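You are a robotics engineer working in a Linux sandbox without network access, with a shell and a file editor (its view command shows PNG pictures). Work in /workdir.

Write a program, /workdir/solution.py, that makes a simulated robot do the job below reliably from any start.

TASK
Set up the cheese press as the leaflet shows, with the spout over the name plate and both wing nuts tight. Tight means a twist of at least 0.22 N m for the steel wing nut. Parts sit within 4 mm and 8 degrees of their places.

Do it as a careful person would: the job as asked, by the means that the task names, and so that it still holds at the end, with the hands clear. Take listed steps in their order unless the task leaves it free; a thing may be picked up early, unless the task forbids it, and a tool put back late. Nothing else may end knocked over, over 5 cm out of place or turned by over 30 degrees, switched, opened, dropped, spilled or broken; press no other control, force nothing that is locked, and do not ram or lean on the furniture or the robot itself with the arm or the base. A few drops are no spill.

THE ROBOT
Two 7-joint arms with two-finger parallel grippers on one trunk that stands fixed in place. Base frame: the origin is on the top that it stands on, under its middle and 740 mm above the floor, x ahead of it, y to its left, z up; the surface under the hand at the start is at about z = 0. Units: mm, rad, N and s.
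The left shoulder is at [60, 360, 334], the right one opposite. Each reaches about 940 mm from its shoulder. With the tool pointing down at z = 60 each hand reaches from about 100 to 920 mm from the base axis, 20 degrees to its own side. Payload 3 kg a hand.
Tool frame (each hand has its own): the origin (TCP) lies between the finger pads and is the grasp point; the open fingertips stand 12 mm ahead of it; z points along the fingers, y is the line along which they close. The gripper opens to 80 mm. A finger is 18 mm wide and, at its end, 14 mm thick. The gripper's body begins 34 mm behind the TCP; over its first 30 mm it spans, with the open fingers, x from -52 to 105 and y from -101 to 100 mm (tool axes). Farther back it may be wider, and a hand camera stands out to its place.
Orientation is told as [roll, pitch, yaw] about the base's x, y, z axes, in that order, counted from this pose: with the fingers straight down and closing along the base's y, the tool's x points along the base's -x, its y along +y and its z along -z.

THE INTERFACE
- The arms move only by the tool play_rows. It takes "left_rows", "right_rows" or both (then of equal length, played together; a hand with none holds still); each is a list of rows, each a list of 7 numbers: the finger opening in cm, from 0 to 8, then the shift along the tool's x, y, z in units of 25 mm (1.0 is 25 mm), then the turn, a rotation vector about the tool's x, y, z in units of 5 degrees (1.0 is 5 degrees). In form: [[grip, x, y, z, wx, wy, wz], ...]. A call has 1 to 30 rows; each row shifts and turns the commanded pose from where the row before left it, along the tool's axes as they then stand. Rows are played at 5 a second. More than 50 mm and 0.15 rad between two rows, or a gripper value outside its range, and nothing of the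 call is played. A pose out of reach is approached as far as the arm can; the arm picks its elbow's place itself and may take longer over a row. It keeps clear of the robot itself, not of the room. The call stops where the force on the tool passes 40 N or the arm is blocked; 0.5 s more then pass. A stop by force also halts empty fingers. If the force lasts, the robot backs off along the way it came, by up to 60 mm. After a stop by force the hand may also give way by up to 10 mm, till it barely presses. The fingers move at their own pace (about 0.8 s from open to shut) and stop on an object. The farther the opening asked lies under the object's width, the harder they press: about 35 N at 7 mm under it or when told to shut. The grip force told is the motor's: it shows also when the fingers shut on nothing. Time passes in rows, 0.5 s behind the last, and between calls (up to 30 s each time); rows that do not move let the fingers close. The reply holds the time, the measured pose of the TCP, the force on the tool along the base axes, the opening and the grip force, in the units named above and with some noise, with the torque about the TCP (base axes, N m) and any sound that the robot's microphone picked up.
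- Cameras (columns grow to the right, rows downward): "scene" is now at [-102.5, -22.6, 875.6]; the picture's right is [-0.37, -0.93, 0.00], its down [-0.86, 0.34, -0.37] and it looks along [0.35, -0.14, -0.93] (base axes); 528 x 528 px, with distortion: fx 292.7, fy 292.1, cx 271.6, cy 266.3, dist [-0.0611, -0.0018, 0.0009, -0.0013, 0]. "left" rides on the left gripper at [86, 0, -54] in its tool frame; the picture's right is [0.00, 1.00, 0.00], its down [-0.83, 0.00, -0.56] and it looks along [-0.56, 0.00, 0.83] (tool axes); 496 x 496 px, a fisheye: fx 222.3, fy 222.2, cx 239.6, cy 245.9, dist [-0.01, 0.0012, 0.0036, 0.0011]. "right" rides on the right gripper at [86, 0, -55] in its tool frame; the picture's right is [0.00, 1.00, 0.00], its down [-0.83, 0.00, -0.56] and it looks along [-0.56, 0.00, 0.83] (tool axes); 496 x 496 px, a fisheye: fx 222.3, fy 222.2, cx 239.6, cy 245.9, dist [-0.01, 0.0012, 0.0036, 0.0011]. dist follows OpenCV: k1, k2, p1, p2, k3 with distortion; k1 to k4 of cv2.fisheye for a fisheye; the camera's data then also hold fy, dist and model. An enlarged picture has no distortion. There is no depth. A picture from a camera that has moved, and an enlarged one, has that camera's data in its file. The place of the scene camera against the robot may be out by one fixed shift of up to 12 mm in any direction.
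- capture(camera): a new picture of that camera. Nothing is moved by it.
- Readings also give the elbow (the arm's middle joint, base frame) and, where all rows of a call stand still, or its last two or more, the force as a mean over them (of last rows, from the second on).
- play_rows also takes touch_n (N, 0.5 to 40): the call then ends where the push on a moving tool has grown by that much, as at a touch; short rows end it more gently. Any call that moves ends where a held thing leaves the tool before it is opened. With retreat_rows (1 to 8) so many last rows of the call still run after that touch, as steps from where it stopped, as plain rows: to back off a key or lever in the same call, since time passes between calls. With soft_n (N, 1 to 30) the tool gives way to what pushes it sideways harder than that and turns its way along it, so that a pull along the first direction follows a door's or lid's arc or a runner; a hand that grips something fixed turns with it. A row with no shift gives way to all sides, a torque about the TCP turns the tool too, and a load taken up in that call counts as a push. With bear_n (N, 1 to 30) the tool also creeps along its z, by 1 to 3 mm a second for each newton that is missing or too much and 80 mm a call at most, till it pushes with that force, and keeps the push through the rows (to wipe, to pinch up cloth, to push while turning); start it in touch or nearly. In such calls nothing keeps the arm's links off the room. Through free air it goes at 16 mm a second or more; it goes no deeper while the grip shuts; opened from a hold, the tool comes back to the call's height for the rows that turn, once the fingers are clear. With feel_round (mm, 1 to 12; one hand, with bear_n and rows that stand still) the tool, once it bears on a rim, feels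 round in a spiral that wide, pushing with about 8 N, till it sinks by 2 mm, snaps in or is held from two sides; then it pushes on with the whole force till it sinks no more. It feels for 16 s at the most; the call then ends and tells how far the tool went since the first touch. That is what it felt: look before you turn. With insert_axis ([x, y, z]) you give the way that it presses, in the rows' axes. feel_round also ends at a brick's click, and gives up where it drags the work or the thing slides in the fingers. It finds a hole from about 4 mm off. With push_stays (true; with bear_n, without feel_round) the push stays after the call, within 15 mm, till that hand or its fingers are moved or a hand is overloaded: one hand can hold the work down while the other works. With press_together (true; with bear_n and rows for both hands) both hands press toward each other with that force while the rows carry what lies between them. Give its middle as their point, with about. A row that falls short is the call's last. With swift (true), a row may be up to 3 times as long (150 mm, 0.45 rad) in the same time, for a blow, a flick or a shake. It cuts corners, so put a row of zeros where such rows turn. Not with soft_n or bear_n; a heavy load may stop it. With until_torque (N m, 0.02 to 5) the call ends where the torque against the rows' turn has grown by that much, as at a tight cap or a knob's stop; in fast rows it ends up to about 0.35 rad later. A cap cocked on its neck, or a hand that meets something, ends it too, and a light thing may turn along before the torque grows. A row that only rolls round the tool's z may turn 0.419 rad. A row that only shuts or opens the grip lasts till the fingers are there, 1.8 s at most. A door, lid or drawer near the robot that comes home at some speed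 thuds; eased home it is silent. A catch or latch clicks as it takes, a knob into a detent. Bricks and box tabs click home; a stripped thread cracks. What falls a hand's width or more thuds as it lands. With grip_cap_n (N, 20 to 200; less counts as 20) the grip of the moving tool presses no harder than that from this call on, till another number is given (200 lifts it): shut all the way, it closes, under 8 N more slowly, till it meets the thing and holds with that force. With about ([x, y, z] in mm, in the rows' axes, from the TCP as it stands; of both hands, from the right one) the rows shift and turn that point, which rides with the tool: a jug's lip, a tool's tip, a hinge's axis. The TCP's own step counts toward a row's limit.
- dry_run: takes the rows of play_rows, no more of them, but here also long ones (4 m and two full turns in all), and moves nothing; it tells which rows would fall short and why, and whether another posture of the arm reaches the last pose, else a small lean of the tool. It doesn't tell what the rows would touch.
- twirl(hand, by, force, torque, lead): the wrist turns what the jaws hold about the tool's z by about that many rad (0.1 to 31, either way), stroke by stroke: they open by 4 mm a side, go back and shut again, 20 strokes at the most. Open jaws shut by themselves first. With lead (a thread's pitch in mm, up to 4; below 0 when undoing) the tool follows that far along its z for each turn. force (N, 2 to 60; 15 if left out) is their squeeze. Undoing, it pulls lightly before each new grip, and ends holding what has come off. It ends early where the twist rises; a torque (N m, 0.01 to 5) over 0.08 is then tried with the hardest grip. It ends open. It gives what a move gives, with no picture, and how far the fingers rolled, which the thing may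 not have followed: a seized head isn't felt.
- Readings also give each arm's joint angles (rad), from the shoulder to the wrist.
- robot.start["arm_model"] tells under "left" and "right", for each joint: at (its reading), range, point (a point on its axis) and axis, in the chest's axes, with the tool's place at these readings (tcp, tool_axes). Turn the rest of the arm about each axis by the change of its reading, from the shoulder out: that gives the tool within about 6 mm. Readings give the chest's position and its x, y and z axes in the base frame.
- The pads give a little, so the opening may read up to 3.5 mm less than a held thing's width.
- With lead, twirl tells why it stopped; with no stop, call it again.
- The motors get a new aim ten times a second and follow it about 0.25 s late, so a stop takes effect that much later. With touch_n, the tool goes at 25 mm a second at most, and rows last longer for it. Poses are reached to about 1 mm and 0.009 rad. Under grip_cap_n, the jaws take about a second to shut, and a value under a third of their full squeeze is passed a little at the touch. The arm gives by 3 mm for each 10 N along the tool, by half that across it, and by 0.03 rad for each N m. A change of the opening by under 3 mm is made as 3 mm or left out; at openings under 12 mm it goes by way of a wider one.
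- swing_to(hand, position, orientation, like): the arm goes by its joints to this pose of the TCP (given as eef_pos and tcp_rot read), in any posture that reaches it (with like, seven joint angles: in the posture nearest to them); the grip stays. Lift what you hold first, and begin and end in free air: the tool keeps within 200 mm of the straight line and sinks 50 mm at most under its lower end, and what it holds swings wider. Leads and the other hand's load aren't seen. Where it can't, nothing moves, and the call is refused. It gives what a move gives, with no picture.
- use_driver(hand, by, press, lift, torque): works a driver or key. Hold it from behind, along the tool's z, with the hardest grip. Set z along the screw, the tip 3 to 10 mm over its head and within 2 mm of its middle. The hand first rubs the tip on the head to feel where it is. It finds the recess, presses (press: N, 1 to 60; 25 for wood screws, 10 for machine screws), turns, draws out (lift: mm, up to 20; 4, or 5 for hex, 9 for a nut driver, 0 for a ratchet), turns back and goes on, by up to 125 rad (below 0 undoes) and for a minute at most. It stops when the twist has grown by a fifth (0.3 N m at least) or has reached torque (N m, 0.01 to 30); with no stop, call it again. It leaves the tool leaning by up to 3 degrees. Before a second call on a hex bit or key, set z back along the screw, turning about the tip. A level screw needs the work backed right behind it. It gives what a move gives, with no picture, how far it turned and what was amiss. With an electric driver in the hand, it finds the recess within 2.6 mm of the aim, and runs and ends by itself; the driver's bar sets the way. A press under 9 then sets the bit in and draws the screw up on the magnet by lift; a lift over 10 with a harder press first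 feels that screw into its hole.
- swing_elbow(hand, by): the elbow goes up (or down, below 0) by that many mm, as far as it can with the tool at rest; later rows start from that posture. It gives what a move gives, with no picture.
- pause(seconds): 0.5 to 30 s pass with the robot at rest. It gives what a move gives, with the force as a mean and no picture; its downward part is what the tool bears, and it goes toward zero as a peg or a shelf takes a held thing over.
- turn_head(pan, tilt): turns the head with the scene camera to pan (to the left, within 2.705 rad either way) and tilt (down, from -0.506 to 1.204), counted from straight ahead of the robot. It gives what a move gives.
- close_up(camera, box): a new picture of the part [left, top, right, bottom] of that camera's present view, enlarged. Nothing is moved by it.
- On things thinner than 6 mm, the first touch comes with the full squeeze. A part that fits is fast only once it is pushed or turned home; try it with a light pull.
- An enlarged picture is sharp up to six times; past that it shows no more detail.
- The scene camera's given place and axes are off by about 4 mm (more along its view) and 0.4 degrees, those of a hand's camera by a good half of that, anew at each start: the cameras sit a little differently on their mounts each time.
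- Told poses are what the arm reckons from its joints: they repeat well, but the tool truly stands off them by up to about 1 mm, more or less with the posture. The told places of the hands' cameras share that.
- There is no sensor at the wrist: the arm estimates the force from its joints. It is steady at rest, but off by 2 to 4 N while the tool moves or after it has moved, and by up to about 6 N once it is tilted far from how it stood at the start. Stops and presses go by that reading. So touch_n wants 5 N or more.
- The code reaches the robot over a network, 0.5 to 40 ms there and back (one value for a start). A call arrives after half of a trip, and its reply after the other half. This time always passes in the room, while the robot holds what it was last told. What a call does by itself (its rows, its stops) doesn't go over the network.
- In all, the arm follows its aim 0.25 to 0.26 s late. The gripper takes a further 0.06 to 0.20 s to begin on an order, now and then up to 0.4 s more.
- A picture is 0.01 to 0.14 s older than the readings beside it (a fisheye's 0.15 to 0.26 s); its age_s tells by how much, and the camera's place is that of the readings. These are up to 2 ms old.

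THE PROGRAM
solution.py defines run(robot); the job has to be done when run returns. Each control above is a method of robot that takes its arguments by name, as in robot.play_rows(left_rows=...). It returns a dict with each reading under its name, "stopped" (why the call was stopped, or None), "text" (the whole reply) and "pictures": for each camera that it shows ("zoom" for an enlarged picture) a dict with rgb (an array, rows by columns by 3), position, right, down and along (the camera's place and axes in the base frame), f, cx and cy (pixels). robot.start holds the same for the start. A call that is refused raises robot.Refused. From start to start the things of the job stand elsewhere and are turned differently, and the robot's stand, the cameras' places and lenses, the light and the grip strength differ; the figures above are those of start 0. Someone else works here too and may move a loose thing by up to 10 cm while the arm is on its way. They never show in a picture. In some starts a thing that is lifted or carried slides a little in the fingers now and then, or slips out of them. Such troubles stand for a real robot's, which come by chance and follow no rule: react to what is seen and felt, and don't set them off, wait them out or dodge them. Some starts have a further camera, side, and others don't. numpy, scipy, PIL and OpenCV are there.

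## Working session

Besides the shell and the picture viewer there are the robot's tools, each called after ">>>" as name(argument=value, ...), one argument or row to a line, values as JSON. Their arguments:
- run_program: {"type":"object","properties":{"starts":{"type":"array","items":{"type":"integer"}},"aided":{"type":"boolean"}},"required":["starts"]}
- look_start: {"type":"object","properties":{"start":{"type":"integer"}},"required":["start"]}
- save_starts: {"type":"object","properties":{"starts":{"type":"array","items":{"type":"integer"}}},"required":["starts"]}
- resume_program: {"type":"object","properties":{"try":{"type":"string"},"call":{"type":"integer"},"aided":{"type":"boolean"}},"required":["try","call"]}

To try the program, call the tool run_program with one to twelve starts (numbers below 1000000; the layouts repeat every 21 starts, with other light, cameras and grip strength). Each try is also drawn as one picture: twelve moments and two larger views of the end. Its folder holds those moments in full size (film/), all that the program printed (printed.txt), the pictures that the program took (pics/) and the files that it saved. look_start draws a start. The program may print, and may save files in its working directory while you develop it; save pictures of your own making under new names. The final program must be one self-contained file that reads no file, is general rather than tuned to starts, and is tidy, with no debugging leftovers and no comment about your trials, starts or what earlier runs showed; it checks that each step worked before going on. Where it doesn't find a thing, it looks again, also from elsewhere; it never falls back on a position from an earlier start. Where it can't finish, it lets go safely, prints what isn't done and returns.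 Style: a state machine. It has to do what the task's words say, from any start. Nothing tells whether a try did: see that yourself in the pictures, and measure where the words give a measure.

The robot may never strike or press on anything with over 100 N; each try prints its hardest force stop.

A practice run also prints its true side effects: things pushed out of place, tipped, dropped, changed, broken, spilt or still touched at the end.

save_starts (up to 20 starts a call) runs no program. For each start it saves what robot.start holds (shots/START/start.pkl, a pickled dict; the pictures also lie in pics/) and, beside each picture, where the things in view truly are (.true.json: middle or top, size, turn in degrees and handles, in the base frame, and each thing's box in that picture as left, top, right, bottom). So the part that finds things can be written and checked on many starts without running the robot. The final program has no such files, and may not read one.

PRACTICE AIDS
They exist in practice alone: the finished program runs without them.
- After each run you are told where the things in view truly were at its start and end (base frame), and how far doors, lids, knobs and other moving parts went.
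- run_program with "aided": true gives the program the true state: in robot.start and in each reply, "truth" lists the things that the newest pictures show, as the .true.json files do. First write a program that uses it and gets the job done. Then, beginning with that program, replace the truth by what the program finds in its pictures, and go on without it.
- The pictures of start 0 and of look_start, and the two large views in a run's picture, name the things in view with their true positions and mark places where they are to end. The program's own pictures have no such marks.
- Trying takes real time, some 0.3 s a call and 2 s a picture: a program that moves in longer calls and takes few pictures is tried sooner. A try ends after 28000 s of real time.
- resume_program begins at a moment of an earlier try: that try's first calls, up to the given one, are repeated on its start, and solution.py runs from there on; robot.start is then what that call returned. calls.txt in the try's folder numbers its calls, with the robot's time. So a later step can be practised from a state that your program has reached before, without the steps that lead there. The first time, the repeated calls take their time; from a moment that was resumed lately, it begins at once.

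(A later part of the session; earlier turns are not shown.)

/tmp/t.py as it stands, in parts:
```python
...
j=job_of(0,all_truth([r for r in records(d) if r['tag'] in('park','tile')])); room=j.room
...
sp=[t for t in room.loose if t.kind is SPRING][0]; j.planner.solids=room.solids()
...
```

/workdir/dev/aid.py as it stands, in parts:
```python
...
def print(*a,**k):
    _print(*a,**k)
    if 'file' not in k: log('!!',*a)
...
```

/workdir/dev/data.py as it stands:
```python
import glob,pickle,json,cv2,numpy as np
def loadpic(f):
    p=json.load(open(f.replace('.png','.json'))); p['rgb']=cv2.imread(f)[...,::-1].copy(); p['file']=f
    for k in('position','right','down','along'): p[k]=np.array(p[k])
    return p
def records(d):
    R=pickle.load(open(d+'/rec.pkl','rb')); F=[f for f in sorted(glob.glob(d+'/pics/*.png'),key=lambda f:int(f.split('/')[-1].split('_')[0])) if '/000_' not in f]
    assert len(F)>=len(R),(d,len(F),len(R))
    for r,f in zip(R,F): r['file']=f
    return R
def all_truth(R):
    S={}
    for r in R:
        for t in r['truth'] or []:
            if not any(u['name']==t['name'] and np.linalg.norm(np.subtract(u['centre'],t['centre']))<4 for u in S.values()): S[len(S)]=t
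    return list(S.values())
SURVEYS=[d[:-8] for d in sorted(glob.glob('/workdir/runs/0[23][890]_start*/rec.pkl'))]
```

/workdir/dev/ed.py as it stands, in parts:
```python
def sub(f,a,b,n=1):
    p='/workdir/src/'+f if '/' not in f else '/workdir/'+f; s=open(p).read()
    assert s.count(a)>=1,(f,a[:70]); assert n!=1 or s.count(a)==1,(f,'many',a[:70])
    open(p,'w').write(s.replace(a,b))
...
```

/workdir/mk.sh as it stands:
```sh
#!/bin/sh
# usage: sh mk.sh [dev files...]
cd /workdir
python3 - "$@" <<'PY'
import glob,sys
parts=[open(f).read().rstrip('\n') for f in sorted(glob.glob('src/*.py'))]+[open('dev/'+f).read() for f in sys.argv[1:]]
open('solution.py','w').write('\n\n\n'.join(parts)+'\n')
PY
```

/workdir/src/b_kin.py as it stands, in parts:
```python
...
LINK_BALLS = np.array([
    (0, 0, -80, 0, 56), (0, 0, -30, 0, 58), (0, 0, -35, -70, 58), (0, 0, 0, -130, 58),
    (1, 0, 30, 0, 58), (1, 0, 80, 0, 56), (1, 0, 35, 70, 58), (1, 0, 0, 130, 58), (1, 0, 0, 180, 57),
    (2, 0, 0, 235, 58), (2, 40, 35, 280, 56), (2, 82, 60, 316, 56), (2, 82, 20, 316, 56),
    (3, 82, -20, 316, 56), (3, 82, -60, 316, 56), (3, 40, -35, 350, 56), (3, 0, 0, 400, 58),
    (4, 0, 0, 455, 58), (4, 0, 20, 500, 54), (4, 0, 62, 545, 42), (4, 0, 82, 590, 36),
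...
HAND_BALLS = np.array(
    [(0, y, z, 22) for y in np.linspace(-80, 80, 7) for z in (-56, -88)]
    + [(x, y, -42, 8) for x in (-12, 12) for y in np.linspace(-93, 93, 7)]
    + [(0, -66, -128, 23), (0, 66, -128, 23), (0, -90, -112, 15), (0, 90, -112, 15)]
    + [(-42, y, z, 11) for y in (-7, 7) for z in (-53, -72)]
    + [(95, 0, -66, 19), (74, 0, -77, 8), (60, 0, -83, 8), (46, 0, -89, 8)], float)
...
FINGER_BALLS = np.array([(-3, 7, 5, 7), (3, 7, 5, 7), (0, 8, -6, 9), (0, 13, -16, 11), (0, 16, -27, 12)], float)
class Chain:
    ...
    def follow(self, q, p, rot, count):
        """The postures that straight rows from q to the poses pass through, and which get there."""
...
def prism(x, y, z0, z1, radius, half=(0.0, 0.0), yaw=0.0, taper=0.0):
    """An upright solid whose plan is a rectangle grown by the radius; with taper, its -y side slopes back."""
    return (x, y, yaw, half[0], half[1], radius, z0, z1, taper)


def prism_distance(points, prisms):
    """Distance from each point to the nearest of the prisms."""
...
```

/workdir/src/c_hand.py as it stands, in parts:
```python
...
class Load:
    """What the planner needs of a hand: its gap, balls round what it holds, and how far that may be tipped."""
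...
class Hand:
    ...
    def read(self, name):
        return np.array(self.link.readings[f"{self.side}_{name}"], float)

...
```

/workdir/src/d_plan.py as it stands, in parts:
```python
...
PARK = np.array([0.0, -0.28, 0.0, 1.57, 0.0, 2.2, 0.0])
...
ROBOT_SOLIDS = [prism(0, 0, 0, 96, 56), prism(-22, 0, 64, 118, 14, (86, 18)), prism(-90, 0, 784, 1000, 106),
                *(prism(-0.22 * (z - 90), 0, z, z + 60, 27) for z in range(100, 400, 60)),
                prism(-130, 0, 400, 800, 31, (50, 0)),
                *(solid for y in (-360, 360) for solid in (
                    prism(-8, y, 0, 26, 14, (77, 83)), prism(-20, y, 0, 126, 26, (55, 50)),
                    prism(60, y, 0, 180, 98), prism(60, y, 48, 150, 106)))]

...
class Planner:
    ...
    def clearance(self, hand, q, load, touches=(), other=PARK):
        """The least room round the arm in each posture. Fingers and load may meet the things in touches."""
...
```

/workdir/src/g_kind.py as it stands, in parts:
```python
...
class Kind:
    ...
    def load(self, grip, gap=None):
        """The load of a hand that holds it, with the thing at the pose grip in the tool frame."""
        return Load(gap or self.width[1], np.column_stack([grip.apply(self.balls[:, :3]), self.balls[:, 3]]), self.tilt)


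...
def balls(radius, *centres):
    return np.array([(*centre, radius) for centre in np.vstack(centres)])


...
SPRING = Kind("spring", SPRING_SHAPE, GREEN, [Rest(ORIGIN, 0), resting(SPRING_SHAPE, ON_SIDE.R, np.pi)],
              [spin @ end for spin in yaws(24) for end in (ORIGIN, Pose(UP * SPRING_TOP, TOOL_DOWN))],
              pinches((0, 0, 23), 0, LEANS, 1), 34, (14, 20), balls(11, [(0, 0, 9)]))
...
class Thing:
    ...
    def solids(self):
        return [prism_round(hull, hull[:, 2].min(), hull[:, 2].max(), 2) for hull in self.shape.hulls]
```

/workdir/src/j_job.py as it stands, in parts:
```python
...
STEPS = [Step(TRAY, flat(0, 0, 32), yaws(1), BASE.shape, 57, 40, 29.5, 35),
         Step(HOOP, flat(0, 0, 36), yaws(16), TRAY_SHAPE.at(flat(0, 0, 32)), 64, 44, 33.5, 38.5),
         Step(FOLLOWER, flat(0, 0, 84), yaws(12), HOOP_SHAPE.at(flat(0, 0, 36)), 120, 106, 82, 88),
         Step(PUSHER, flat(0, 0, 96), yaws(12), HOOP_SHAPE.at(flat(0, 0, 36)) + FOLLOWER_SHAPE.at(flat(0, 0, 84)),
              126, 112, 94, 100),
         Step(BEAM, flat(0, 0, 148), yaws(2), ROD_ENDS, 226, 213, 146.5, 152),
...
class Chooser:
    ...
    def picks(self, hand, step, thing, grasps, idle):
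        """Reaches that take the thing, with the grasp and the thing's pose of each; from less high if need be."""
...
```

```bash
cd /workdir && sed -n 331,640p src/j_job.py; cat dev/aid.py
```

```text
            views = []
            for hand, eye in self.eyes.items():
                self.planner.travel(hand, PARK + station * np.eye(7)[0] * hand.chain.mirror[1])
                views.append(eye.plan_view())
                self.planner.park(hand)
            self.room.survey(views, wanted)
            self.planner.solids = self.room.solids()
            if self.room.base and self.in_sight():
                return self.next_task()
        raise Trouble(f"the {self.step.kind.name if self.room.base else 'base'} is not to be seen")

    def read_plate(self):
        """Looks at a long side of the base: the name plate is grey, where the wood beside it is yellow."""
        base = self.room.base
        for sides in ((1, -1), (1,), (-1,)):
            stands = [(side, flat(x, side * y, 190, heading((-x, side * (BOARD_HALF[1] - y))) + off), abs(off) + abs(x) / 90)
                      for side in sides for x in (0, -70, 70) for y in (160, 200) for off in (0, -0.6, 0.6, -1.2, 1.2)]
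            ways = [[base.pose @ stand @ Pose(NONE, tool_down(0)), base.pose @ stand @ Pose(UP * 60, tool_down(0))]
                    for _, stand, _ in stands]
            reaches = [reach for hand in self.hands
                       for reach in self.planner.reaches(hand, ways, Load(80.0), costs=[cost for *_, cost in stands])]
            if not reaches:
                continue
            reach = self.planner.enter(reaches)
            reach.hand.move(ways[reach.index][0])
            view, side = self.eyes[reach.hand].wide(), stands[reach.index][0]
            reach.hand.move(ways[reach.index][1])
            if not self.room.fit_press([view], 12):
                raise Trouble("the base is not where it was seen")
            greyness = self.room.greyness(view, side)
            if greyness > 0.2 or abs(greyness) < 0.08:
                if (side > 0) == (greyness > 0.2):
                    base.pose = base.pose @ HALF_TURN
                self.plate_known = True
                return self.next_task()
        raise Trouble("the name plate is not to be seen")

    # -- Taking a part -------------------------------------------------------------------------
    def choose(self):
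        self.plan = self.chooser.choose(self.step, 1.5 * self.setbacks)
        self.plan.thing.pose = self.plan.pose
        return State.APPROACH

    def look_at(self, thing, reach):
        """Fits the thing anew; tells whether it is there."""
        views = self.eye.views(self.eye.wide(), thing.shape, reach)
        if self.room.refit(thing, views, reach):
            return True
        self.room.doubted.append((thing.kind, thing.middle))
        raise Trouble(f"the {thing.kind.name} is not where it was seen")

    def approach(self):
        """Goes over the thing, and looks at it from there and from just above it."""
        plan, hand, thing = self.plan, self.hand, self.plan.thing
        self.planner.enter([plan.pick])
        hand.jaws(thing.kind.opening)
        self.look_at(thing, 14)
        distance, angle = thing.pose.apart(plan.pose)
        if distance > 12 or angle > 0.3:
            return State.CHOOSE
        above = thing.shape.corners[:, 2].max() + 10 - plan.over(0).apply(FINGER_TIPS)[:, 2].min()
        hand.move(plan.over())
        hand.feel_down(plan.over(above), 5, 8)
        self.look_at(thing, 6)
        return State.GRASP

    def grasp(self):
        plan, hand, thing = self.plan, self.hand, self.plan.thing
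        tool = plan.over(0)
        hand.settle(plan.over(hand.aim.p[2] - tool.p[2]))
        hand.feel_down(tool)
        if hand.pose.p[2] > tool.p[2] + 3:
            raise Trouble(f"the fingers do not get round the {thing.kind.name}")
        hand.jaws(0)
        if not self.gripping():
            raise Trouble(f"the jaws missed the {thing.kind.name}")
        views = self.eye.views(self.eye.wide(), thing.shape, 5)
        thing.pose = refine(thing.kind.shape, thing.pose, views, JUST_GRIPPED, 2.5).pose
        self.grip = hand.pose.inverse() @ thing.pose
        self.grip_seen = hand.pose.inverse() @ self.fit_in_hand(views, self.grip).pose
        self.room.loose.remove(thing)
        hand.load = thing.kind.load(self.grip, hand.gap)
        hand.move(hand.aim.shifted(plan.over().p - plan.over(0).p), 15)
        return State.CARRY

    def gripping(self):
        least, most = self.plan.thing.kind.width
        return self.hand.opening == 0 and least < self.hand.gap < most

    def fit_in_hand(self, views, grip):
        return refine(self.plan.thing.kind.shape, self.hand.pose @ grip, views, IN_HAND, 2.5, self.hand.pose.R)

    def check_grip(self, wide):
        """Makes sure that the thing is still in the hand, and follows it if it has slid in the fingers."""
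        kind, seen = self.plan.thing.kind, self.grip_seen
        if not self.gripping():
            raise Trouble(f"the {kind.name} has slipped out")
        views = self.eye.views(wide, self.held, 8)
        slid = [Pose(np.array([x, 0, z]), turn((0, 1, 0), angle)) @ seen
                for x, z, angle in ((5, 0, 0), (-5, 0, 0), (0, 5, 0), (4, 5, 0), (-4, 5, 0), (0, 2, 0.15), (0, 2, -0.15))]
        slid += [seen @ flat(0, 0, 0, angle) for angle in (-0.12, 0.12) if kind is TRAY]
        same = self.fit_in_hand(views, seen)
        best = max((self.fit_in_hand(views, grip) for grip in slid), key=lambda fit: fit.match)
        best = best if best.match > same.match + 0.05 else same
        now = self.hand.pose.inverse() @ best.pose
        if best.match > SEEN and np.abs(now.apply(kind.shape.corners) - seen.apply(kind.shape.corners)).max() > 0.8:
            self.grip, self.grip_seen = now @ seen.inverse() @ self.grip, now

    # -- Bringing it to its place --------------------------------------------------------------
    def carry(self):
        plan = self.plan
        self.check_grip(self.eye.wide())
        aims = self.chooser.seat_aims(self.step) if plan.to_press else plan.aims
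        puts = self.chooser.puts(self.hand, self.step, [Grasp(self.grip.inverse(), 0.0)], aims, plan.to_press,
                                 plan.pick.idle)
        reach = self.planner.enter([put for put, _, _ in puts], plan.put.entry)
        self.aim = next(aim for put, _, aim in puts if put is reach)
        return State.SEAT if plan.to_press else State.LAY_DOWN

    def tool_for(self, pose, z):
        """The tool's pose that holds the thing over the pose, with its foot at the height."""
        return Pose(at_height(pose.p, z), pose.R) @ self.grip.inverse()

    def lookout(self, step, aim):
        """The nearest place beside the seat from which the held part does not hide the guide."""
        tool = self.tool_for(aim, step.over + 8)
        guide, kind = step.guide.at(self.room.base.pose), step.kind
        cover = gripper_shape(self.hand.gap) + kind.shape.at(self.grip)
        shifts = np.vstack([circle(radius, 0, 8) for radius in (18, 30, 45)]) @ yawed(heading(tool.R[:, 1])).T

        def worth(place):
            shown = guide.outline(place.apply(CAMERA), cover.at(place))[3].sum() / guide.outline(place.apply(CAMERA), NOTHING)[3].sum()
            return shown - np.linalg.norm(place.p - tool.p) / 300

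        places = sorted((tool.shifted(shift) for shift in shifts), key=worth, reverse=True)
        return next((place for place in places if self.planner.allows(self.hand, place, ())), tool)

    def seat(self):
        """Lines the part up with its guide by sight, and feels it down; tries beside that if it does not go in."""
        step, hand, room = self.step, self.hand, self.room
        wide, place = self.eye.wide(), room.base.pose.inverse() @ self.aim
        self.check_grip(wide)
        if not room.fit_press([wide], 10, self.held):
            raise Trouble("the press is not where it was seen")
        press = room.base.pose
        for probe in PROBES:
            hand.move(self.tool_for(press @ place, hand.aim.apply(self.grip.p)[2]))
            hand.move(self.lookout(step, press @ place) if step.on_rod else self.tool_for(press @ place, step.over), 20)
            wide = self.eye.wide()
            self.check_grip(wide)
            freedom = ON_TABLE if len(step.turns) < 3 else ROUND_ON_TABLE
            fit = locate(step.guide, [press], self.eye.views(wide, step.guide.at(press), 8), 5, freedom, self.held)
            press = fit.pose if fit.match > SEEN else press
            self.aim = (press @ place).shifted(yawed(heading(hand.aim.R[:, 1]) + np.pi / 2) @ probe)
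            hand.move(self.tool_for(self.aim, hand.aim.apply(self.grip.p)[2]))
            hand.settle(self.tool_for(self.aim, step.over), 0.3)
            if self.let_in(step):
                self.let_go()
                return State.CHECK
            hand.rise(self.tool_for(self.aim, step.over).p[2], 10)
        raise Trouble(f"the {step.kind.name} does not go in")

    def let_in(self, step):
        for z, pace in ((step.through, 2.0), (step.low + 6, 5.0), (step.low, 2.0)):
            if z < self.hand.aim.apply(self.grip.p)[2]:
                self.hand.feel_down(self.hand.at_height(self.tool_for(self.aim, z).p[2]), pace)
                foot = self.hand.pose.apply(self.grip.p)[2]
                if foot > z + 2:
                    return foot < step.high
        return True

    def let_go(self):
        thing = self.plan.thing
        thing.pose, self.grip = self.aim, None
        self.hand.jaws(thing.kind.opening)
        self.hand.move(self.hand.aim.shifted(UP * 40), 15)

    def lay_down(self):
        thing = self.plan.thing
        self.check_grip(self.eye.wide())
        self.hand.settle(self.tool_for(self.aim, self.aim.p[2] + 20))
        self.hand.feel_down(self.hand.at_height(self.tool_for(self.aim, self.aim.p[2] - 1).p[2]), 2.5)
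        self.let_go()
        thing.on_press = False
        self.room.loose.append(thing)
        self.hand.move(self.hand.aim.shifted(UP * (HOVER - 40)))
        return State.SURVEY if self.setbacks else State.CHOOSE

    def check(self):
        """Looks whether the part sits at its place; if not, it is taken again."""
        thing, step, room = self.plan.thing, self.step, self.room
        wide = self.eye.wide()
        views = self.eye.views(wide, thing.shape, 8)
        self.hand.rise(self.hand.aim.p[2] - 40 + CLEAR_OF_RODS - step.seat.p[2])
        thing.on_press = True
        if not room.refit(thing, views, 6):
            raise Trouble(f"the {thing.kind.name} is not seen at its place")
        distance, angle = thing.pose.apart(self.aim)
        if distance > 3.3 or (thing.kind is TRAY and angle > np.radians(5)):
            room.loose.append(thing)
            self.setbacks += 1
            return State.CHOOSE
        room.placed.append(thing)
        self.setbacks = 0
        return self.next_task()

    # -- The wing nuts -------------------------------------------------------------------------
    def fork_over(self, nut):
        """Brings a hand over the nut, and finds the nut's place, height and turn from two sides."""
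        angles = np.arange(12) * np.pi / 6
        ways = [Fork.way(nut.pose.p, yaw) for yaw in angles]
        reach = self.planner.enter([reach for idle in IDLE for hand in self.hands for reach in self.planner.reaches(
            hand, ways, Load(FORK_OPEN), ("rods", *self.room.placed), [5.0 * (idle is not PARK)] * len(ways), idle)])
        fork, eye, views = Fork(reach.hand, nut, angles[reach.index]), self.eyes[reach.hand], []
        fork.hand.jaws(FORK_OPEN)
        fork.centre_up(FORK_ENTRY - 20)
        for roll in (0.0, 2.6):
            fork.roll_to(roll, FAST)
            views += eye.views(eye.wide(), nut.shape, 10)
        best = Fit(nut.pose, 0.0, 0.0)
        for z in (nut.pose.p[2], *np.arange(NUT_SEAT - 3, ROD_TOP - 5, 3)):
            guesses = [flat(*nut.pose.p[:2], z, yaw) for yaw in np.arange(0, np.pi, 0.2)]
            best = max(best, locate(NUT_SHAPE, guesses, views, 6, ON_ROD), key=lambda fit: fit.match)
            if best.match > SURE:
                break
        if best.match < SEEN:
            raise Trouble("the wing nut is not seen on its rod")
        nut.pose = best.pose
        return fork

    def work(self, fork, strokes):
        fork.centre_up(FORK_ENTRY - 20)
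        fork.hand.feel_down(fork.hand.at_height(FORK_Z))
        if fork.hand.pose.p[2] > FORK_Z + 2:
            raise Trouble("the fingers do not get round the wing nut")
        strokes()
        fork.hand.rise(FORK_ENTRY)

    def run_down(self):
        """The beam rocks on the pusher, so one nut has to be down on its spring before the other is tightened."""
        fork = self.fork_over(self.room.placed[-2])
        if fork.nut.pose.p[2] > NUT_SEAT + 2.2:
            self.work(fork, lambda: fork.run_down(NUT_SEAT + 0.8))
            self.setbacks += 1
        else:
            fork.hand.rise(FORK_ENTRY)
            self.run_in, self.setbacks = True, 0
        return self.next_task()

    def tighten(self):
        fork = self.fork_over(self.room.placed[self.to_tighten[0]])
        self.work(fork, fork.tighten)
        self.to_tighten.pop(0)
        self.setbacks = 0
        return self.next_task()

    def finish(self):
        self.park_both()
        print("The cheese press is set up, and both wing nuts are tight.")
        return State.DONE

    # -- Setbacks ------------------------------------------------------------------------------
    def back_off(self):
        """Takes the hands straight up out of the work, with empty jaws opened first."""
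        for hand in self.hands:
            hand.aim = hand.pose
            if not (self.grip and hand is self.hand) and (hand.opening == 0 or hand.opening == FORK_GAP):
                hand.jaws(FORK_OPEN if hand.opening else self.plan.thing.kind.opening)
            if hand.pose.p[2] < 400:
                with suppress(Hindered):
                    hand.rise(hand.pose.p[2] + self.planner.headroom(hand), 15)

    def recover(self):
        if not self.ready:
            return State.START
        self.link.call("pause", seconds=2.0)
        if self.grip and not self.gripping():
            self.grip = None
        self.back_off()
        if self.grip is None:
            return State.SURVEY
        if self.setbacks % 2 == 0:
            self.plan.aims, self.plan.to_press = self.chooser.table_aims(self.plan.thing), False
        return State.CARRY

    def give_up(self):
        try:
            self.back_off()
            if self.grip:
                self.plan.aims, self.plan.to_press = self.chooser.table_aims(self.plan.thing), False
                self.carry()
                self.lay_down()
            self.park_both()
        except Trouble as trouble:
            print(f"give up: {trouble}")
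        left = [f"the {step.kind.name} is not in place" for step in STEPS[len(self.room.placed):]]
        print("Not done:", "; ".join(left + ["the wing nuts are not known to be tight"] * bool(self.to_tighten)))
        return State.DONE


def run(robot):
    Job(robot).run()
import time as _time, pickle as _pickle
np.set_printoptions(precision=2,suppress=True,linewidth=200)
_LOG=[None]; _N=[0]; _P=[0]; _REC=[]; _SNAP=[]; _JOB=[None]; _ST=['']
KINDS={'cheese press leaflet':LEAFLET,'press base':BASE,'drip tray':TRAY,'curd hoop':HOOP,'press beam':BEAM,'follower disc':FOLLOWER,'press spring':SPRING,'steel wing nut':NUT,'pusher block':PUSHER}
BYNAME={k.name:k for k in KINDS.values()}
def log(*a):
    if _LOG[0] is None: _LOG[0]=open('log.txt','w')
    print(*a,file=_LOG[0],flush=True)
_print=print
def print(*a,**k):
    _print(*a,**k)
    if 'file' not in k: log('!!',*a)
_call=Link.call
def _logged(self,name,**kw):
    _N[0]+=1
    try: r=_call(self,name,**kw)
    except Trouble as e:
        log('  #%d'%_N[0],name,'REFUSED',e,kw if name=='swing_to' else ''); raise
    if r.get('truth'): self.truth=r['truth']
    if name in('capture','close_up'):
        _P[0]+=1; log('  #%d pic %d %s'%(_N[0],_P[0],kw))
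        _REC.append(dict(tag=_ST[0],call=_N[0],cam=kw['camera'],zoom=name=='close_up',truth=r.get('truth'),snap=snapshot(_JOB[0]),readings={k:v for k,v in self.readings.items() if k.startswith(('left_','right_'))}))
    h=kw.get('hand') or ('left' if 'left_rows' in kw else 'right' if 'right_rows' in kw else None)
    if h and h+'_eef_pos' in r:
        ex=[l[:130] for l in r['text'].split('\n') if not l.startswith(('xx','left_','right_','chest','head','time','left joints','right joints'))]
        opt={k:v for k,v in kw.items() if k not in('left_rows','right_rows','hand','position','orientation','like')}
        log('  #%d %s %s t%.1f p%s r%s F%s T%s g%.1f/%.0f'%(_N[0],name[:5],h[0],r['time'],r[h+'_eef_pos'],r[h+'_tcp_rot'],r[h+'_wrist_force'],r[h+'_wrist_torque'],r[h+'_finger_gap'],r[h+'_grasp_force']),opt or '',ex or '', 'qerr %.2f'%np.abs(np.array(r[h+'_joint angles'])-kw['like']).max() if 'like' in kw else '',np.array(r[h+'_joint angles']) if 'like' in kw else '')
    return r
Link.call=_logged
def _pp(p): return None if p is None else (p.p.tolist(),p.R.tolist())
def _up(p): return None if p is None else Pose(np.array(p[0]),np.array(p[1]))
def _tp(t): return None if t is None else (t.kind.name,_pp(t.pose),t.on_press)
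def _tu(t): return None if t is None else Thing(BYNAME[t[0]],_up(t[1]),1.0,t[2])
def snapshot(j):
    r=j.room; p=j.plan
    return dict(table=r.table,leaflet=_tp(r.leaflet),base=_tp(r.base),clutter=[tuple(map(float,c)) for c in r.clutter],loose=[_tp(t) for t in r.loose],placed=[_tp(t) for t in r.placed],
      doubted=[(k.name,q.tolist()) for k,q in r.doubted],shift=[j.eyes[h].shift.tolist() for h in j.hands],opening=[h.opening for h in j.hands],aims=[_pp(h.aim) for h in j.hands],
      flags={k:(list(v) if isinstance(v,list) else v) for k,v in vars(j).items() if isinstance(v,(bool,int,float)) or k=='to_tighten'},poses={k:_pp(getattr(j,k)) for k in('aim','grip','grip_seen')},
      plan=p and dict(thing=_tp(p.thing),index=r.loose.index(p.thing) if p.thing in r.loose else None,pose=_pp(p.pose),grasp=_pp(p.grasp),side=p.pick.hand.side,pick=p.pick.entry.tolist(),idle=p.pick.idle.tolist(),put=p.put.entry.tolist(),aims=[(_pp(a),float(c)) for a,c in p.aims],to_press=p.to_press))
def restore(j,s):
    r=j.room; r.table=s['table']; r.leaflet=_tu(s['leaflet']); r.base=_tu(s['base']); r.clutter=list(s['clutter']); r.loose=[_tu(t) for t in s['loose']]; r.placed=[_tu(t) for t in s['placed']]
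    r.doubted=[(BYNAME[k],np.array(q)) for k,q in s['doubted']]
    for h,sh,o,a in zip(j.hands,s['shift'],s['opening'],s['aims']): j.eyes[h].shift=np.array(sh); h.opening=o; h.aim=_up(a); h.load=Load(h.gap)
    for k,v in s['flags'].items(): setattr(j,k,v)
    for k,v in s['poses'].items(): setattr(j,k,_up(v))
    p=s['plan']
    if p:
        h=next(h for h in j.hands if h.side==p['side']); t=_tu(p['thing']) if p['index'] is None else r.loose[p['index']]
        j.plan=Plan(0,t,_up(p['pose']),_up(p['grasp']),Reach(h,0,np.array(p['pick']),np.array(p['idle']),0),Reach(h,0,np.array(p['put']),np.array(p['idle']),0),[(_up(a),c) for a,c in p['aims']],p['to_press'])
        if j.grip: h.load=t.kind.load(j.grip,h.gap)
    j.planner.solids=r.solids()
def vs(kind,pose):
    T=[t for t in getattr(_JOB[0].link,'truth',None) or [] if KINDS.get(t['name']) is kind]; m=pose.apply(kind.middle)
    if not T: return 'at %s'%m.round(1)
    t=min(T,key=lambda t:np.linalg.norm(t['centre']-m))
    return 'at %s err %s yaw %.0f/%s tilt %.0f/%s'%(m.round(1),(m-t['centre']).round(1),np.degrees(pose.yaw),t['yaw'],np.degrees(np.arccos(np.clip(pose.R[2,2],-1,1))),t['tilt'])
def _wrap(cls,name,after):
    f=getattr(cls,name)
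    def g(self,*a,**k):
        r=f(self,*a,**k); after(self,r,*a); return r
    setattr(cls,name,g)
_LAST=[None]
_refine=refine
def refine(*a,**k):
    _LAST[0]=_refine(*a,**k); return _LAST[0]
_locate=locate
def locate(shape,guesses,views,reach,*a,**k):
    f=_locate(shape,guesses,views,reach,*a,**k); _LAST[0]=f
    if _ST[0]!='survey': log('   locate m%.2f n%.0f moved %s %.1fdeg'%(f.match,f.count,(f.pose.p-guesses[0].p).round(1),np.degrees(wrap(f.pose.yaw-guesses[0].yaw))))
    return f
_wrap(Room,'refit',lambda s,r,t,*a:log('=refit',t.kind.name,r,'m%.2f n%.0f'%(_LAST[0].match,_LAST[0].count),vs(t.kind,t.pose)))
_wrap(Room,'fit_press',lambda s,r,*a:log('=press',r,vs(BASE,s.base.pose)))
_wrap(Room,'greyness',lambda s,r,v,side:log('=grey',side,r))
_wrap(Room,'survey',lambda s,r,*a:[log('=found',t.kind.name,'%.2f'%t.match,vs(t.kind,t.pose)) for t in s.things]+[log('=clutter',s.table,np.array(s.clutter).round(0).tolist())])
_wrap(Job,'fit_in_hand',lambda s,r,*a:_FH.append(round(float(r.match),2)))
_FH=[]
def _gl(s,r,*a):
    log('=grip',s.plan.thing.kind.name,_FH,s.grip.p.round(1),vs(s.plan.thing.kind,s.hand.pose@s.grip)); _FH.clear()
_wrap(Job,'check_grip',_gl)
_wrap(Job,'let_in',lambda s,r,*a:log('=let_in',s.step.kind.name,r,'foot %.1f'%s.hand.pose.apply(s.grip.p)[2]))
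_wrap(Job,'fork_over',lambda s,r,n:log('=nut',vs(NUT,n.pose),'z %.1f'%n.pose.p[2]))
_wrap(Fork,'stroke',lambda s,r,*a:log('=stroke',a,'%.2f'%r[0],r[1],'z %.1f'%s.nut.pose.p[2]))
_wrap(Job,'choose',lambda s,r:log('=plan',s.plan.thing.kind.name,s.hand.side,'cost %.1f (%.1f %.1f)'%(s.plan.cost,s.plan.pick.cost,s.plan.put.cost),'press' if s.plan.to_press else 'RELAY','grasp',s.plan.grasp.p.round(0),'lean %.2f'%np.arccos(-s.plan.grasp.R[2,2]),s.plan.pick.entry,s.plan.put.entry))
def _state(name):
    f=getattr(Job,name)
    def g(self):
        _ST[0]=name; _SNAP.append((_N[0],name,snapshot(self))); t=_time.process_time()
        log('STATE',name,'call',_N[0],'t%.0f'%self.link.readings['time'],'placed',len(self.room.placed),'setbacks',self.setbacks)
        try: return f(self)
        finally: log('   cpu %s %.1f'%(name,_time.process_time()-t))
    setattr(Job,name,g)
for _s in State:
    if _s is not State.DONE: _state(_s.name.lower())
RANGES=[[-2.86234, 2.86234], [-1.72788, 1.72788], [-2.86234, 2.86234], [0.10472, 3.03687], [-2.86234, 2.86234], [-0.57596, 3.12414], [-3.64774, 2.07694]]
RESUME=None
def _dump():
    _pickle.dump(_REC,open('rec.pkl','wb')); _pickle.dump(_SNAP,open('states.pkl','wb'))
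def guard(seconds):
    import threading,os,sys
    def stop():
        _print('GUARD: out of real time',flush=True); _dump()
        import faulthandler; faulthandler.dump_traceback(file=sys.stdout); sys.stdout.flush(); os._exit(3)
    t=threading.Timer(seconds,stop); t.daemon=True; t.start()
GUARD=3600
def run(robot):
    guard(GUARD)
    robot.start.setdefault('arm_model',{h:{'range':RANGES} for h in('left','right')})
    job=_JOB[0]=Job(robot); job.link.truth=robot.start.get('truth')
    if RESUME:
        _N[0],name,snap=RESUME; restore(job,snap); job.start=lambda:State[name.upper()]
    try: job.run()
    finally:
        _dump()
        if robot.start.get('truth') is not None: log('END',[(t['name'],t['centre'],t['yaw'],t['tilt']) for t in job.link.call('capture',camera='scene')['truth']])
```

```bash
cd /workdir && cat /tmp/t.py; cat dev/mock.py; cat dev/rv.py; cat dev/res.py; cat last.sh summ.py
```

```text
exec(open('/workdir/dev/mock.py').read().split("if __name__")[0])
from data import *
d=[d for d in SURVEYS if d.endswith('start34')][0]
j=job_of(0,all_truth([r for r in records(d) if r['tag'] in('park','tile')])); room=j.room
room.loose=[t for t in room.loose if t.kind is NUT or (t.kind is SPRING and t.pose.p[0]<200)]
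sp=[t for t in room.loose if t.kind is SPRING][0]; j.planner.solids=room.solids()
globals()['LEAST_CLEARANCE']=-25
for h in j.hands:
  for idle in IDLE:
    P=j.chooser.picks(h,STEPS[5],sp,SPRING.grasps,idle); out=[]
    for r,g,pose in P:
        tool=pose@g.pose; path,ok=h.chain.follow(r.entry[None],tool.p[None],tool.R[None],4)
        c=j.planner.clearance(h,path[0],Load(40),(sp,'table'),idle)
        out.append((c.min(),c,tool,path[0,-1]))
    out.sort(key=lambda o:-o[0])
    print(h.side,len(P))
    for m,c,t,q in out[:3]: print('  ',c.round(0),t.p,t.R[:,2],t.R[:,0],q)
import sys,time,glob,os,pickle; sys.path[:0]=['/workdir','/workdir/dev']; os.chdir('/workdir')
for _f in sorted(glob.glob('/workdir/src/*.py')): exec(compile(open(_f).read(),_f,'exec'))
from lay import things
np.set_printoptions(precision=2,suppress=True,linewidth=200)
KINDS={'cheese press leaflet':LEAFLET,'press base':BASE,'drip tray':TRAY,'curd hoop':HOOP,'press beam':BEAM,'follower disc':FOLLOWER,'press spring':SPRING,'steel wing nut':NUT,'pusher block':PUSHER}
def true_pose(t):
    P=flat(*t['centre'][:2],t['foot_top_z'][0],np.radians(t['yaw']))
    if t['name']=='drip tray': P=P@flat(0,14)
    if t['name']=='steel wing nut': P=P@ON_SIDE.shifted(np.array([0,11.5,8.5]))
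    return P
class Rob: pass
def job_of(s,T=None):
    r=Rob(); r.start=pickle.load(open(f'shots/0/start.pkl','rb'))
    for h in('left','right'): r.start[h+'_joint angles']=PARK.tolist()
    j=Job(r); room=j.room; T=T or things(s); room.table=580
    for t in T:
        if t['name']=='canning jar':
            room.clutter.append(prism(*t['centre'][:2],0,t['size'][2]+5,t['size'][0]/2+14))
            if t['centre'][0]==620: room.table=t['centre'][1]+730+580
            if t['centre'][0]==690: room.table=t['centre'][1]-280+580
            continue
        th=Thing(KINDS[t['name']],true_pose(t))
        if th.kind is BASE: room.base=th
        elif th.kind is LEAFLET: room.leaflet=th
        else: room.loose.append(th)
    return j
def play(j,tag):
    room=j.room; out=[]
    for step in STEPS:
        for k in range(3):
            j.planner.solids=room.solids(); t=time.time()
            if not j.in_sight(): out.append('?'); break
            try: p=j.chooser.choose(step,0)
            except Trouble as e: out.append('FAIL-'+step.kind.name); room.loose.remove([t for t in room.loose if t.kind is step.kind][0]); break
            out.append('%s%s%.0f/%.0fs'%(p.pick.hand.side[0],('' if p.to_press else 'RELAY')+('' if p.pick.idle is PARK else '*'),p.cost,time.time()-t))
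            if p.to_press: room.loose.remove(p.thing); break
            tool=p.pick.hand.chain.pose(p.put.entry); p.thing.pose=(tool@p.grasp.inverse()).shifted(-UP*HOVER)
        room.placed.append(Thing(step.kind,room.base.pose@step.seat,1,True))
    j.planner.solids=room.solids()
    for nut in room.placed[-2:]:
        ways=[Fork.way(nut.pose.p,a) for a in np.arange(12)*np.pi/6]
        R=[r for i in IDLE for h in j.hands for r in j.planner.reaches(h,ways,Load(FORK_OPEN),('rods',*room.placed),[5.*(i is not PARK)]*12,i)]
        out.append('F%.0f'%min(r.cost for r in R) if R else 'FAIL-fork')
    print(tag,room.base.pose.p[:2],' '.join(out),flush=True)
if __name__=='__main__':
    from data import *
    for d in list({int(d.split('start')[-1])%21:d for d in SURVEYS}.values())[int(sys.argv[1])::int(sys.argv[2])]:
        play(job_of(0,all_truth([r for r in records(d) if r['tag'] in('park','tile')])),d.split('/')[-1])
# recorded views of whole runs
import sys,glob,os,pickle; sys.path[:0]=['/workdir','/workdir/dev']; os.chdir('/workdir')
for _f in sorted(glob.glob('/workdir/src/*.py'))+['dev/aid.py']: exec(compile(open(_f).read(),_f,'exec'))
log=lambda *a:None
from data import loadpic,records
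def view_of(r):
    h=r['cam']; R=r['readings']; pose=Pose(np.array(R[h+'_eef_pos']),Rotation.from_euler('xyz',R[h+'_tcp_rot']).as_matrix()@TOOL_DOWN)
    sh=np.array(r['snap']['shift'][h=='right']); p=loadpic(r['file'])
    v=View.of(p,pose.R@sh,gripper_shape(R[h+'_finger_gap']).at(pose)); v.rgb=p['rgb']; v.tool=pose; return v
def held_of(r):
    g=_up(r['snap']['poses']['grip'])
    return NOTHING if g is None else BYNAME[r['snap']['plan']['thing'][0]].shape.at(view_of(r).tool@g)
def true_of(r,name):
    T=[t for t in r['truth'] or [] if KINDS.get(t['name']) is BYNAME[name]]; return T
def draw(v,shapes,cover=NOTHING,scale=2,crop=None):
    im=cv2.resize(v.rgb[...,::-1].copy(),None,fx=scale,fy=scale,interpolation=cv2.INTER_CUBIC)
    for s,c in zip(shapes,((0,0,255),(255,0,0),(0,255,0))):
        for p in v.project(v.outline(s,cover)[0])[0]: cv2.circle(im,tuple(((p+.5)*scale-.5).round().astype(int).tolist()),1,c,-1)
    return im if crop is None else im[crop[1]*scale:crop[3]*scale,crop[0]*scale:crop[2]*scale]
# usage: python3 dev/res.py RUN CALL  -> writes dev/resume.py
import pickle,sys
S=pickle.load(open(f'/workdir/runs/{sys.argv[1]}/states.pkl','rb'))
if len(sys.argv)<3: print([(n,s) for n,s,_ in S]); sys.exit()
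s=[s for s in S if s[0]==int(sys.argv[2]) and (len(sys.argv)<4 or s[1]==sys.argv[3])][0]
open('/workdir/dev/resume.py','w').write('RESUME=_pickle.loads(%r)\n'%pickle.dumps(s)); print(s[:2])
d=$(ls -d /workdir/runs/* | tail -1); echo $d; cut -c1-${1:-330} $d/printed.txt; ls $d/pics/*.png | xargs -n1 basename | tr '\n' ' '
import pickle, json, glob, numpy as np
for s in range(20):
    st = pickle.load(open(f'shots/{s}/start.pkl','rb'))
    things = {}
    for f in glob.glob(f'shots/{s}/pics/*.true.json'):
        d = json.load(open(f))
        for t in (d if isinstance(d,list) else d['things']):
            c = t.get('centre') or t.get('middle')
            things[(t['name'],tuple(c))] = t
    print('START',s, list(st['pictures'].keys()), 'head', st['head pan, tilt'], 'L',st['left_eef_pos'],'R',st['right_eef_pos'], 'chest', st['chest position'])
    for k,t in sorted(things.items()):
        print('   ',t['name'],[int(x) for x in k[1]],[int(x) for x in t['size']],t['yaw'],t.get('tilt'))
```

```bash
cd /workdir && cat > /tmp/t2.py <<'E'
exec(open('/tmp/t.py').read().split("for h in j.hands")[0])
h=j.hands[1]
print(sp.pose.p,[ (t.kind.name,t.pose.p) for t in room.things], room.clutter)
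def breakdown(h,q,load,touches):
    fingers = np.vstack([FINGER_BALLS + (0, load.gap / 2, 0, 0)] * 2); fingers[len(FINGER_BALLS):, 1] *= -1
    carried = np.vstack([HAND_BALLS, fingers, load.balls]); C=h.chain.balls(q[None],carried)[0]; r=np.r_[LINK_BALLS[:,4],carried[:,3]]
    L=len(LINK_BALLS); tr=int((LINK_BALLS[:,0]<2).sum())
    o={}
    for i,s in enumerate(ROBOT_SOLIDS):
        d=prism_distance(C[tr:],[s])-r[tr:]; 
        if d.min()<15: o['rs%d'%i]=(round(float(d.min()),1),int(d.argmin()+tr-L))
    d=C[:L+len(HAND_BALLS),2]-r[:L+len(HAND_BALLS)]; o['table']=(round(d.min(),1),int(d.argmin()-L))
    D=np.linalg.norm(C[L-8:,None]-C[None,:tr],axis=2)-r[L-8:,None]-r[:tr]; o['trunk']=round(D.min()-13,1)
    fa=int((LINK_BALLS[:,0]<5).sum()); D=np.linalg.norm(C[L:,None]-C[None,tr:fa],axis=2)-r[L:,None]-r[tr:fa]; o['fore']=round(D.min()+5,1)
    for k,v in j.planner.solids.items():
        d=prism_distance(C,v)-r
        if d.min()<15 and k is not sp: o[getattr(getattr(k,'kind',k),'name',k)]=round(float(d.min()),1)
    return o
P=j.chooser.picks(h,STEPS[5],sp,SPRING.grasps,PARK); out=[]
for r,g,pose in P:
    tool=pose@g.pose; path,ok=h.chain.follow(r.entry[None],tool.p[None],tool.R[None],4)
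    c=j.planner.clearance(h,path[0],Load(34),(sp,'table'),PARK)
    out.append((c.min(),c,tool,path[0,-1],path[0,0]))
out.sort(key=lambda o:-o[0])
for m,c,t,q,q0 in out[:6]: print('  ',c.round(0),t.p,t.R[:,2],t.R[:,0],q,'\n     ',breakdown(h,q,Load(34),()),breakdown(h,q0,Load(34),()))
E
python3 /tmp/t2.py
```

```text
[ 111. -460.    0.] [('base', array([286., -72.,   0.])), ('spring', array([ 111., -460.,    0.])), ('wing nut', array([ 242.98, -309.89,    8.5 ])), ('wing nut', array([ 330.04, -472.25,    8.5 ]))] []
   [ 1.  1.  1.  1. -1.] [ 113.76 -467.19   23.62] [-0.3   0.79 -0.54] [-0.19  0.5   0.84] [-1.16  0.37  0.01  2.84  0.05  0.93 -0.  ] 
      {'rs9': (13.0, 46), 'rs11': (7.1, 36), 'rs12': (-0.9, 36), 'table': (np.float64(5.9), 32), 'trunk': np.float64(50.0), 'fore': np.float64(51.2)} {'rs11': (9.2, 46), 'rs12': (1.2, 46), 'table': (np.float64(95.9), 32), 'trunk': np.float64(36.6), 'fore': np.float64(51.9)}
   [ 1.  1.  1.  1. -1.] [ 113.76 -467.19   23.62] [-0.3   0.79 -0.54] [-0.19  0.5   0.84] [-1.21  0.37  0.04  2.84  0.03  0.93  0.02] 
      {'rs9': (13.0, 46), 'rs11': (7.1, 36), 'rs12': (-0.9, 36), 'table': (np.float64(5.9), 32), 'trunk': np.float64(50.0), 'fore': np.float64(52.1)} {'rs11': (9.2, 46), 'rs12': (1.2, 46), 'table': (np.float64(95.9), 34), 'trunk': np.float64(36.6), 'fore': np.float64(51.8)}
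   [ 1.  1.  1.  1. -1.] [ 113.76 -467.19   23.62] [-0.3   0.79 -0.54] [-0.19  0.5   0.84] [-1.13  0.37 -0.02  2.84  0.06  0.93 -0.01] 
      {'rs9': (13.0, 46), 'rs11': (7.1, 36), 'rs12': (-0.9, 36), 'table': (np.float64(5.9), 32), 'trunk': np.float64(50.0), 'fore': np.float64(50.7)} {'rs11': (9.2, 46), 'rs12': (1.2, 46), 'table': (np.float64(95.9), 32), 'trunk': np.float64(36.6), 'fore': np.float64(51.9)}
   [ 1.  1.  1.  1. -1.] [ 113.76 -467.19   23.62] [-0.3   0.79 -0.54] [-0.19  0.5   0.84] [-1.69  0.42  0.41  2.84 -0.22  0.95  0.21] 
      {'rs9': (13.0, 46), 'rs11': (7.1, 36), 'rs12': (-0.9, 36), 'table': (np.float64(5.9), 32), 'trunk': np.float64(50.0), 'fore': np.float64(62.0)} {'rs11': (9.2, 46), 'rs12': (1.2, 46), 'table': (np.float64(95.9), 32), 'trunk': np.float64(36.6), 'fore': np.float64(51.1)}
   [ 1.  1.  1.  1. -1.] [ 113.76 -467.19   23.62] [-0.3   0.79 -0.54] [-0.19  0.5   0.84] [-1.71  0.42  0.42  2.84 -0.23  0.95  0.22] 
      {'rs9': (13.0, 46), 'rs11': (7.1, 36), 'rs12': (-0.9, 36), 'table': (np.float64(5.9), 32), 'trunk': np.float64(50.0), 'fore': np.float64(62.4)} {'rs11': (9.2, 46), 'rs12': (1.2, 46), 'table': (np.float64(95.9), 32), 'trunk': np.float64(36.6), 'fore': np.float64(51.1)}
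   [ 1.  1.  1.  1. -1.] [ 113.76 -467.19   23.62] [-0.3   0.79 -0.54] [-0.19  0.5   0.84] [-1.74  0.43  0.44  2.84 -0.25  0.95  0.23] 
      {'rs9': (13.0, 46), 'rs11': (7.1, 36), 'rs12': (-0.9, 36), 'table': (np.float64(5.9), 32), 'trunk': np.float64(50.0), 'fore': np.float64(63.0)} {'rs11': (9.2, 46), 'rs12': (1.2, 46), 'table': (np.float64(95.9), 32), 'trunk': np.float64(36.6), 'fore': np.float64(51.0)}
```

```bash
cd /workdir && cat > /tmp/e.py <<'E'
exec(open('/workdir/dev/ed.py').read())
sub('d_plan.py','prism(60, y, 0, 180, 98), prism(60, y, 48, 150, 106)','prism(60, y, 0, 180, 97), prism(60, y, 48, 150, 101)')
E
cat dev/ed.py; python3 /tmp/e.py; python3 /tmp/t2.py | cut -c1-200 | head -5; sh mk.sh aid.py; python3 -c "import solution"
```

```text
def sub(f,a,b,n=1):
    p='/workdir/src/'+f if '/' not in f else '/workdir/'+f; s=open(p).read()
    assert s.count(a)>=1,(f,a[:70]); assert n!=1 or s.count(a)==1,(f,'many',a[:70])
    open(p,'w').write(s.replace(a,b))
def between(f,a,b,new):
    p='/workdir/src/'+f if '/' not in f else '/workdir/'+f; s=open(p).read()
    assert s.count(a)==1,(f,a,s.count(a)); i=s.index(a); j=s.index(b,i+1)
    open(p,'w').write(s[:i]+new+s[j:])
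[ 111. -460.    0.] [('base', array([286., -72.,   0.])), ('spring', array([ 111., -460.,    0.])), ('wing nut', array([ 242.98, -309.89,    8.5 ])), ('wing nut', array([ 330.04, -472.25,    8.5 ]))] 
   [6. 6. 6. 6. 4.] [ 113.76 -467.19   23.62] [-0.3   0.79 -0.54] [-0.19  0.5   0.84] [-1.16  0.37  0.01  2.84  0.05  0.93 -0.  ] 
      {'rs9': (13.0, 46), 'rs11': (8.1, 36), 'rs12': (4.1, 36), 'table': (np.float64(5.9), 32), 'trunk': np.float64(50.0), 'fore': np.float64(51.2)} {'rs11': (10.2, 46), 'rs12': (6.2, 46), 'table': (n
   [6. 6. 6. 6. 4.] [ 113.76 -467.19   23.62] [-0.3   0.79 -0.54] [-0.19  0.5   0.84] [-1.21  0.37  0.04  2.84  0.03  0.93  0.02] 
      {'rs9': (13.0, 46), 'rs11': (8.1, 36), 'rs12': (4.1, 36), 'table': (np.float64(5.9), 32), 'trunk': np.float64(50.0), 'fore': np.float64(52.1)} {'rs11': (10.2, 46), 'rs12': (6.2, 46), 'table': (n
```

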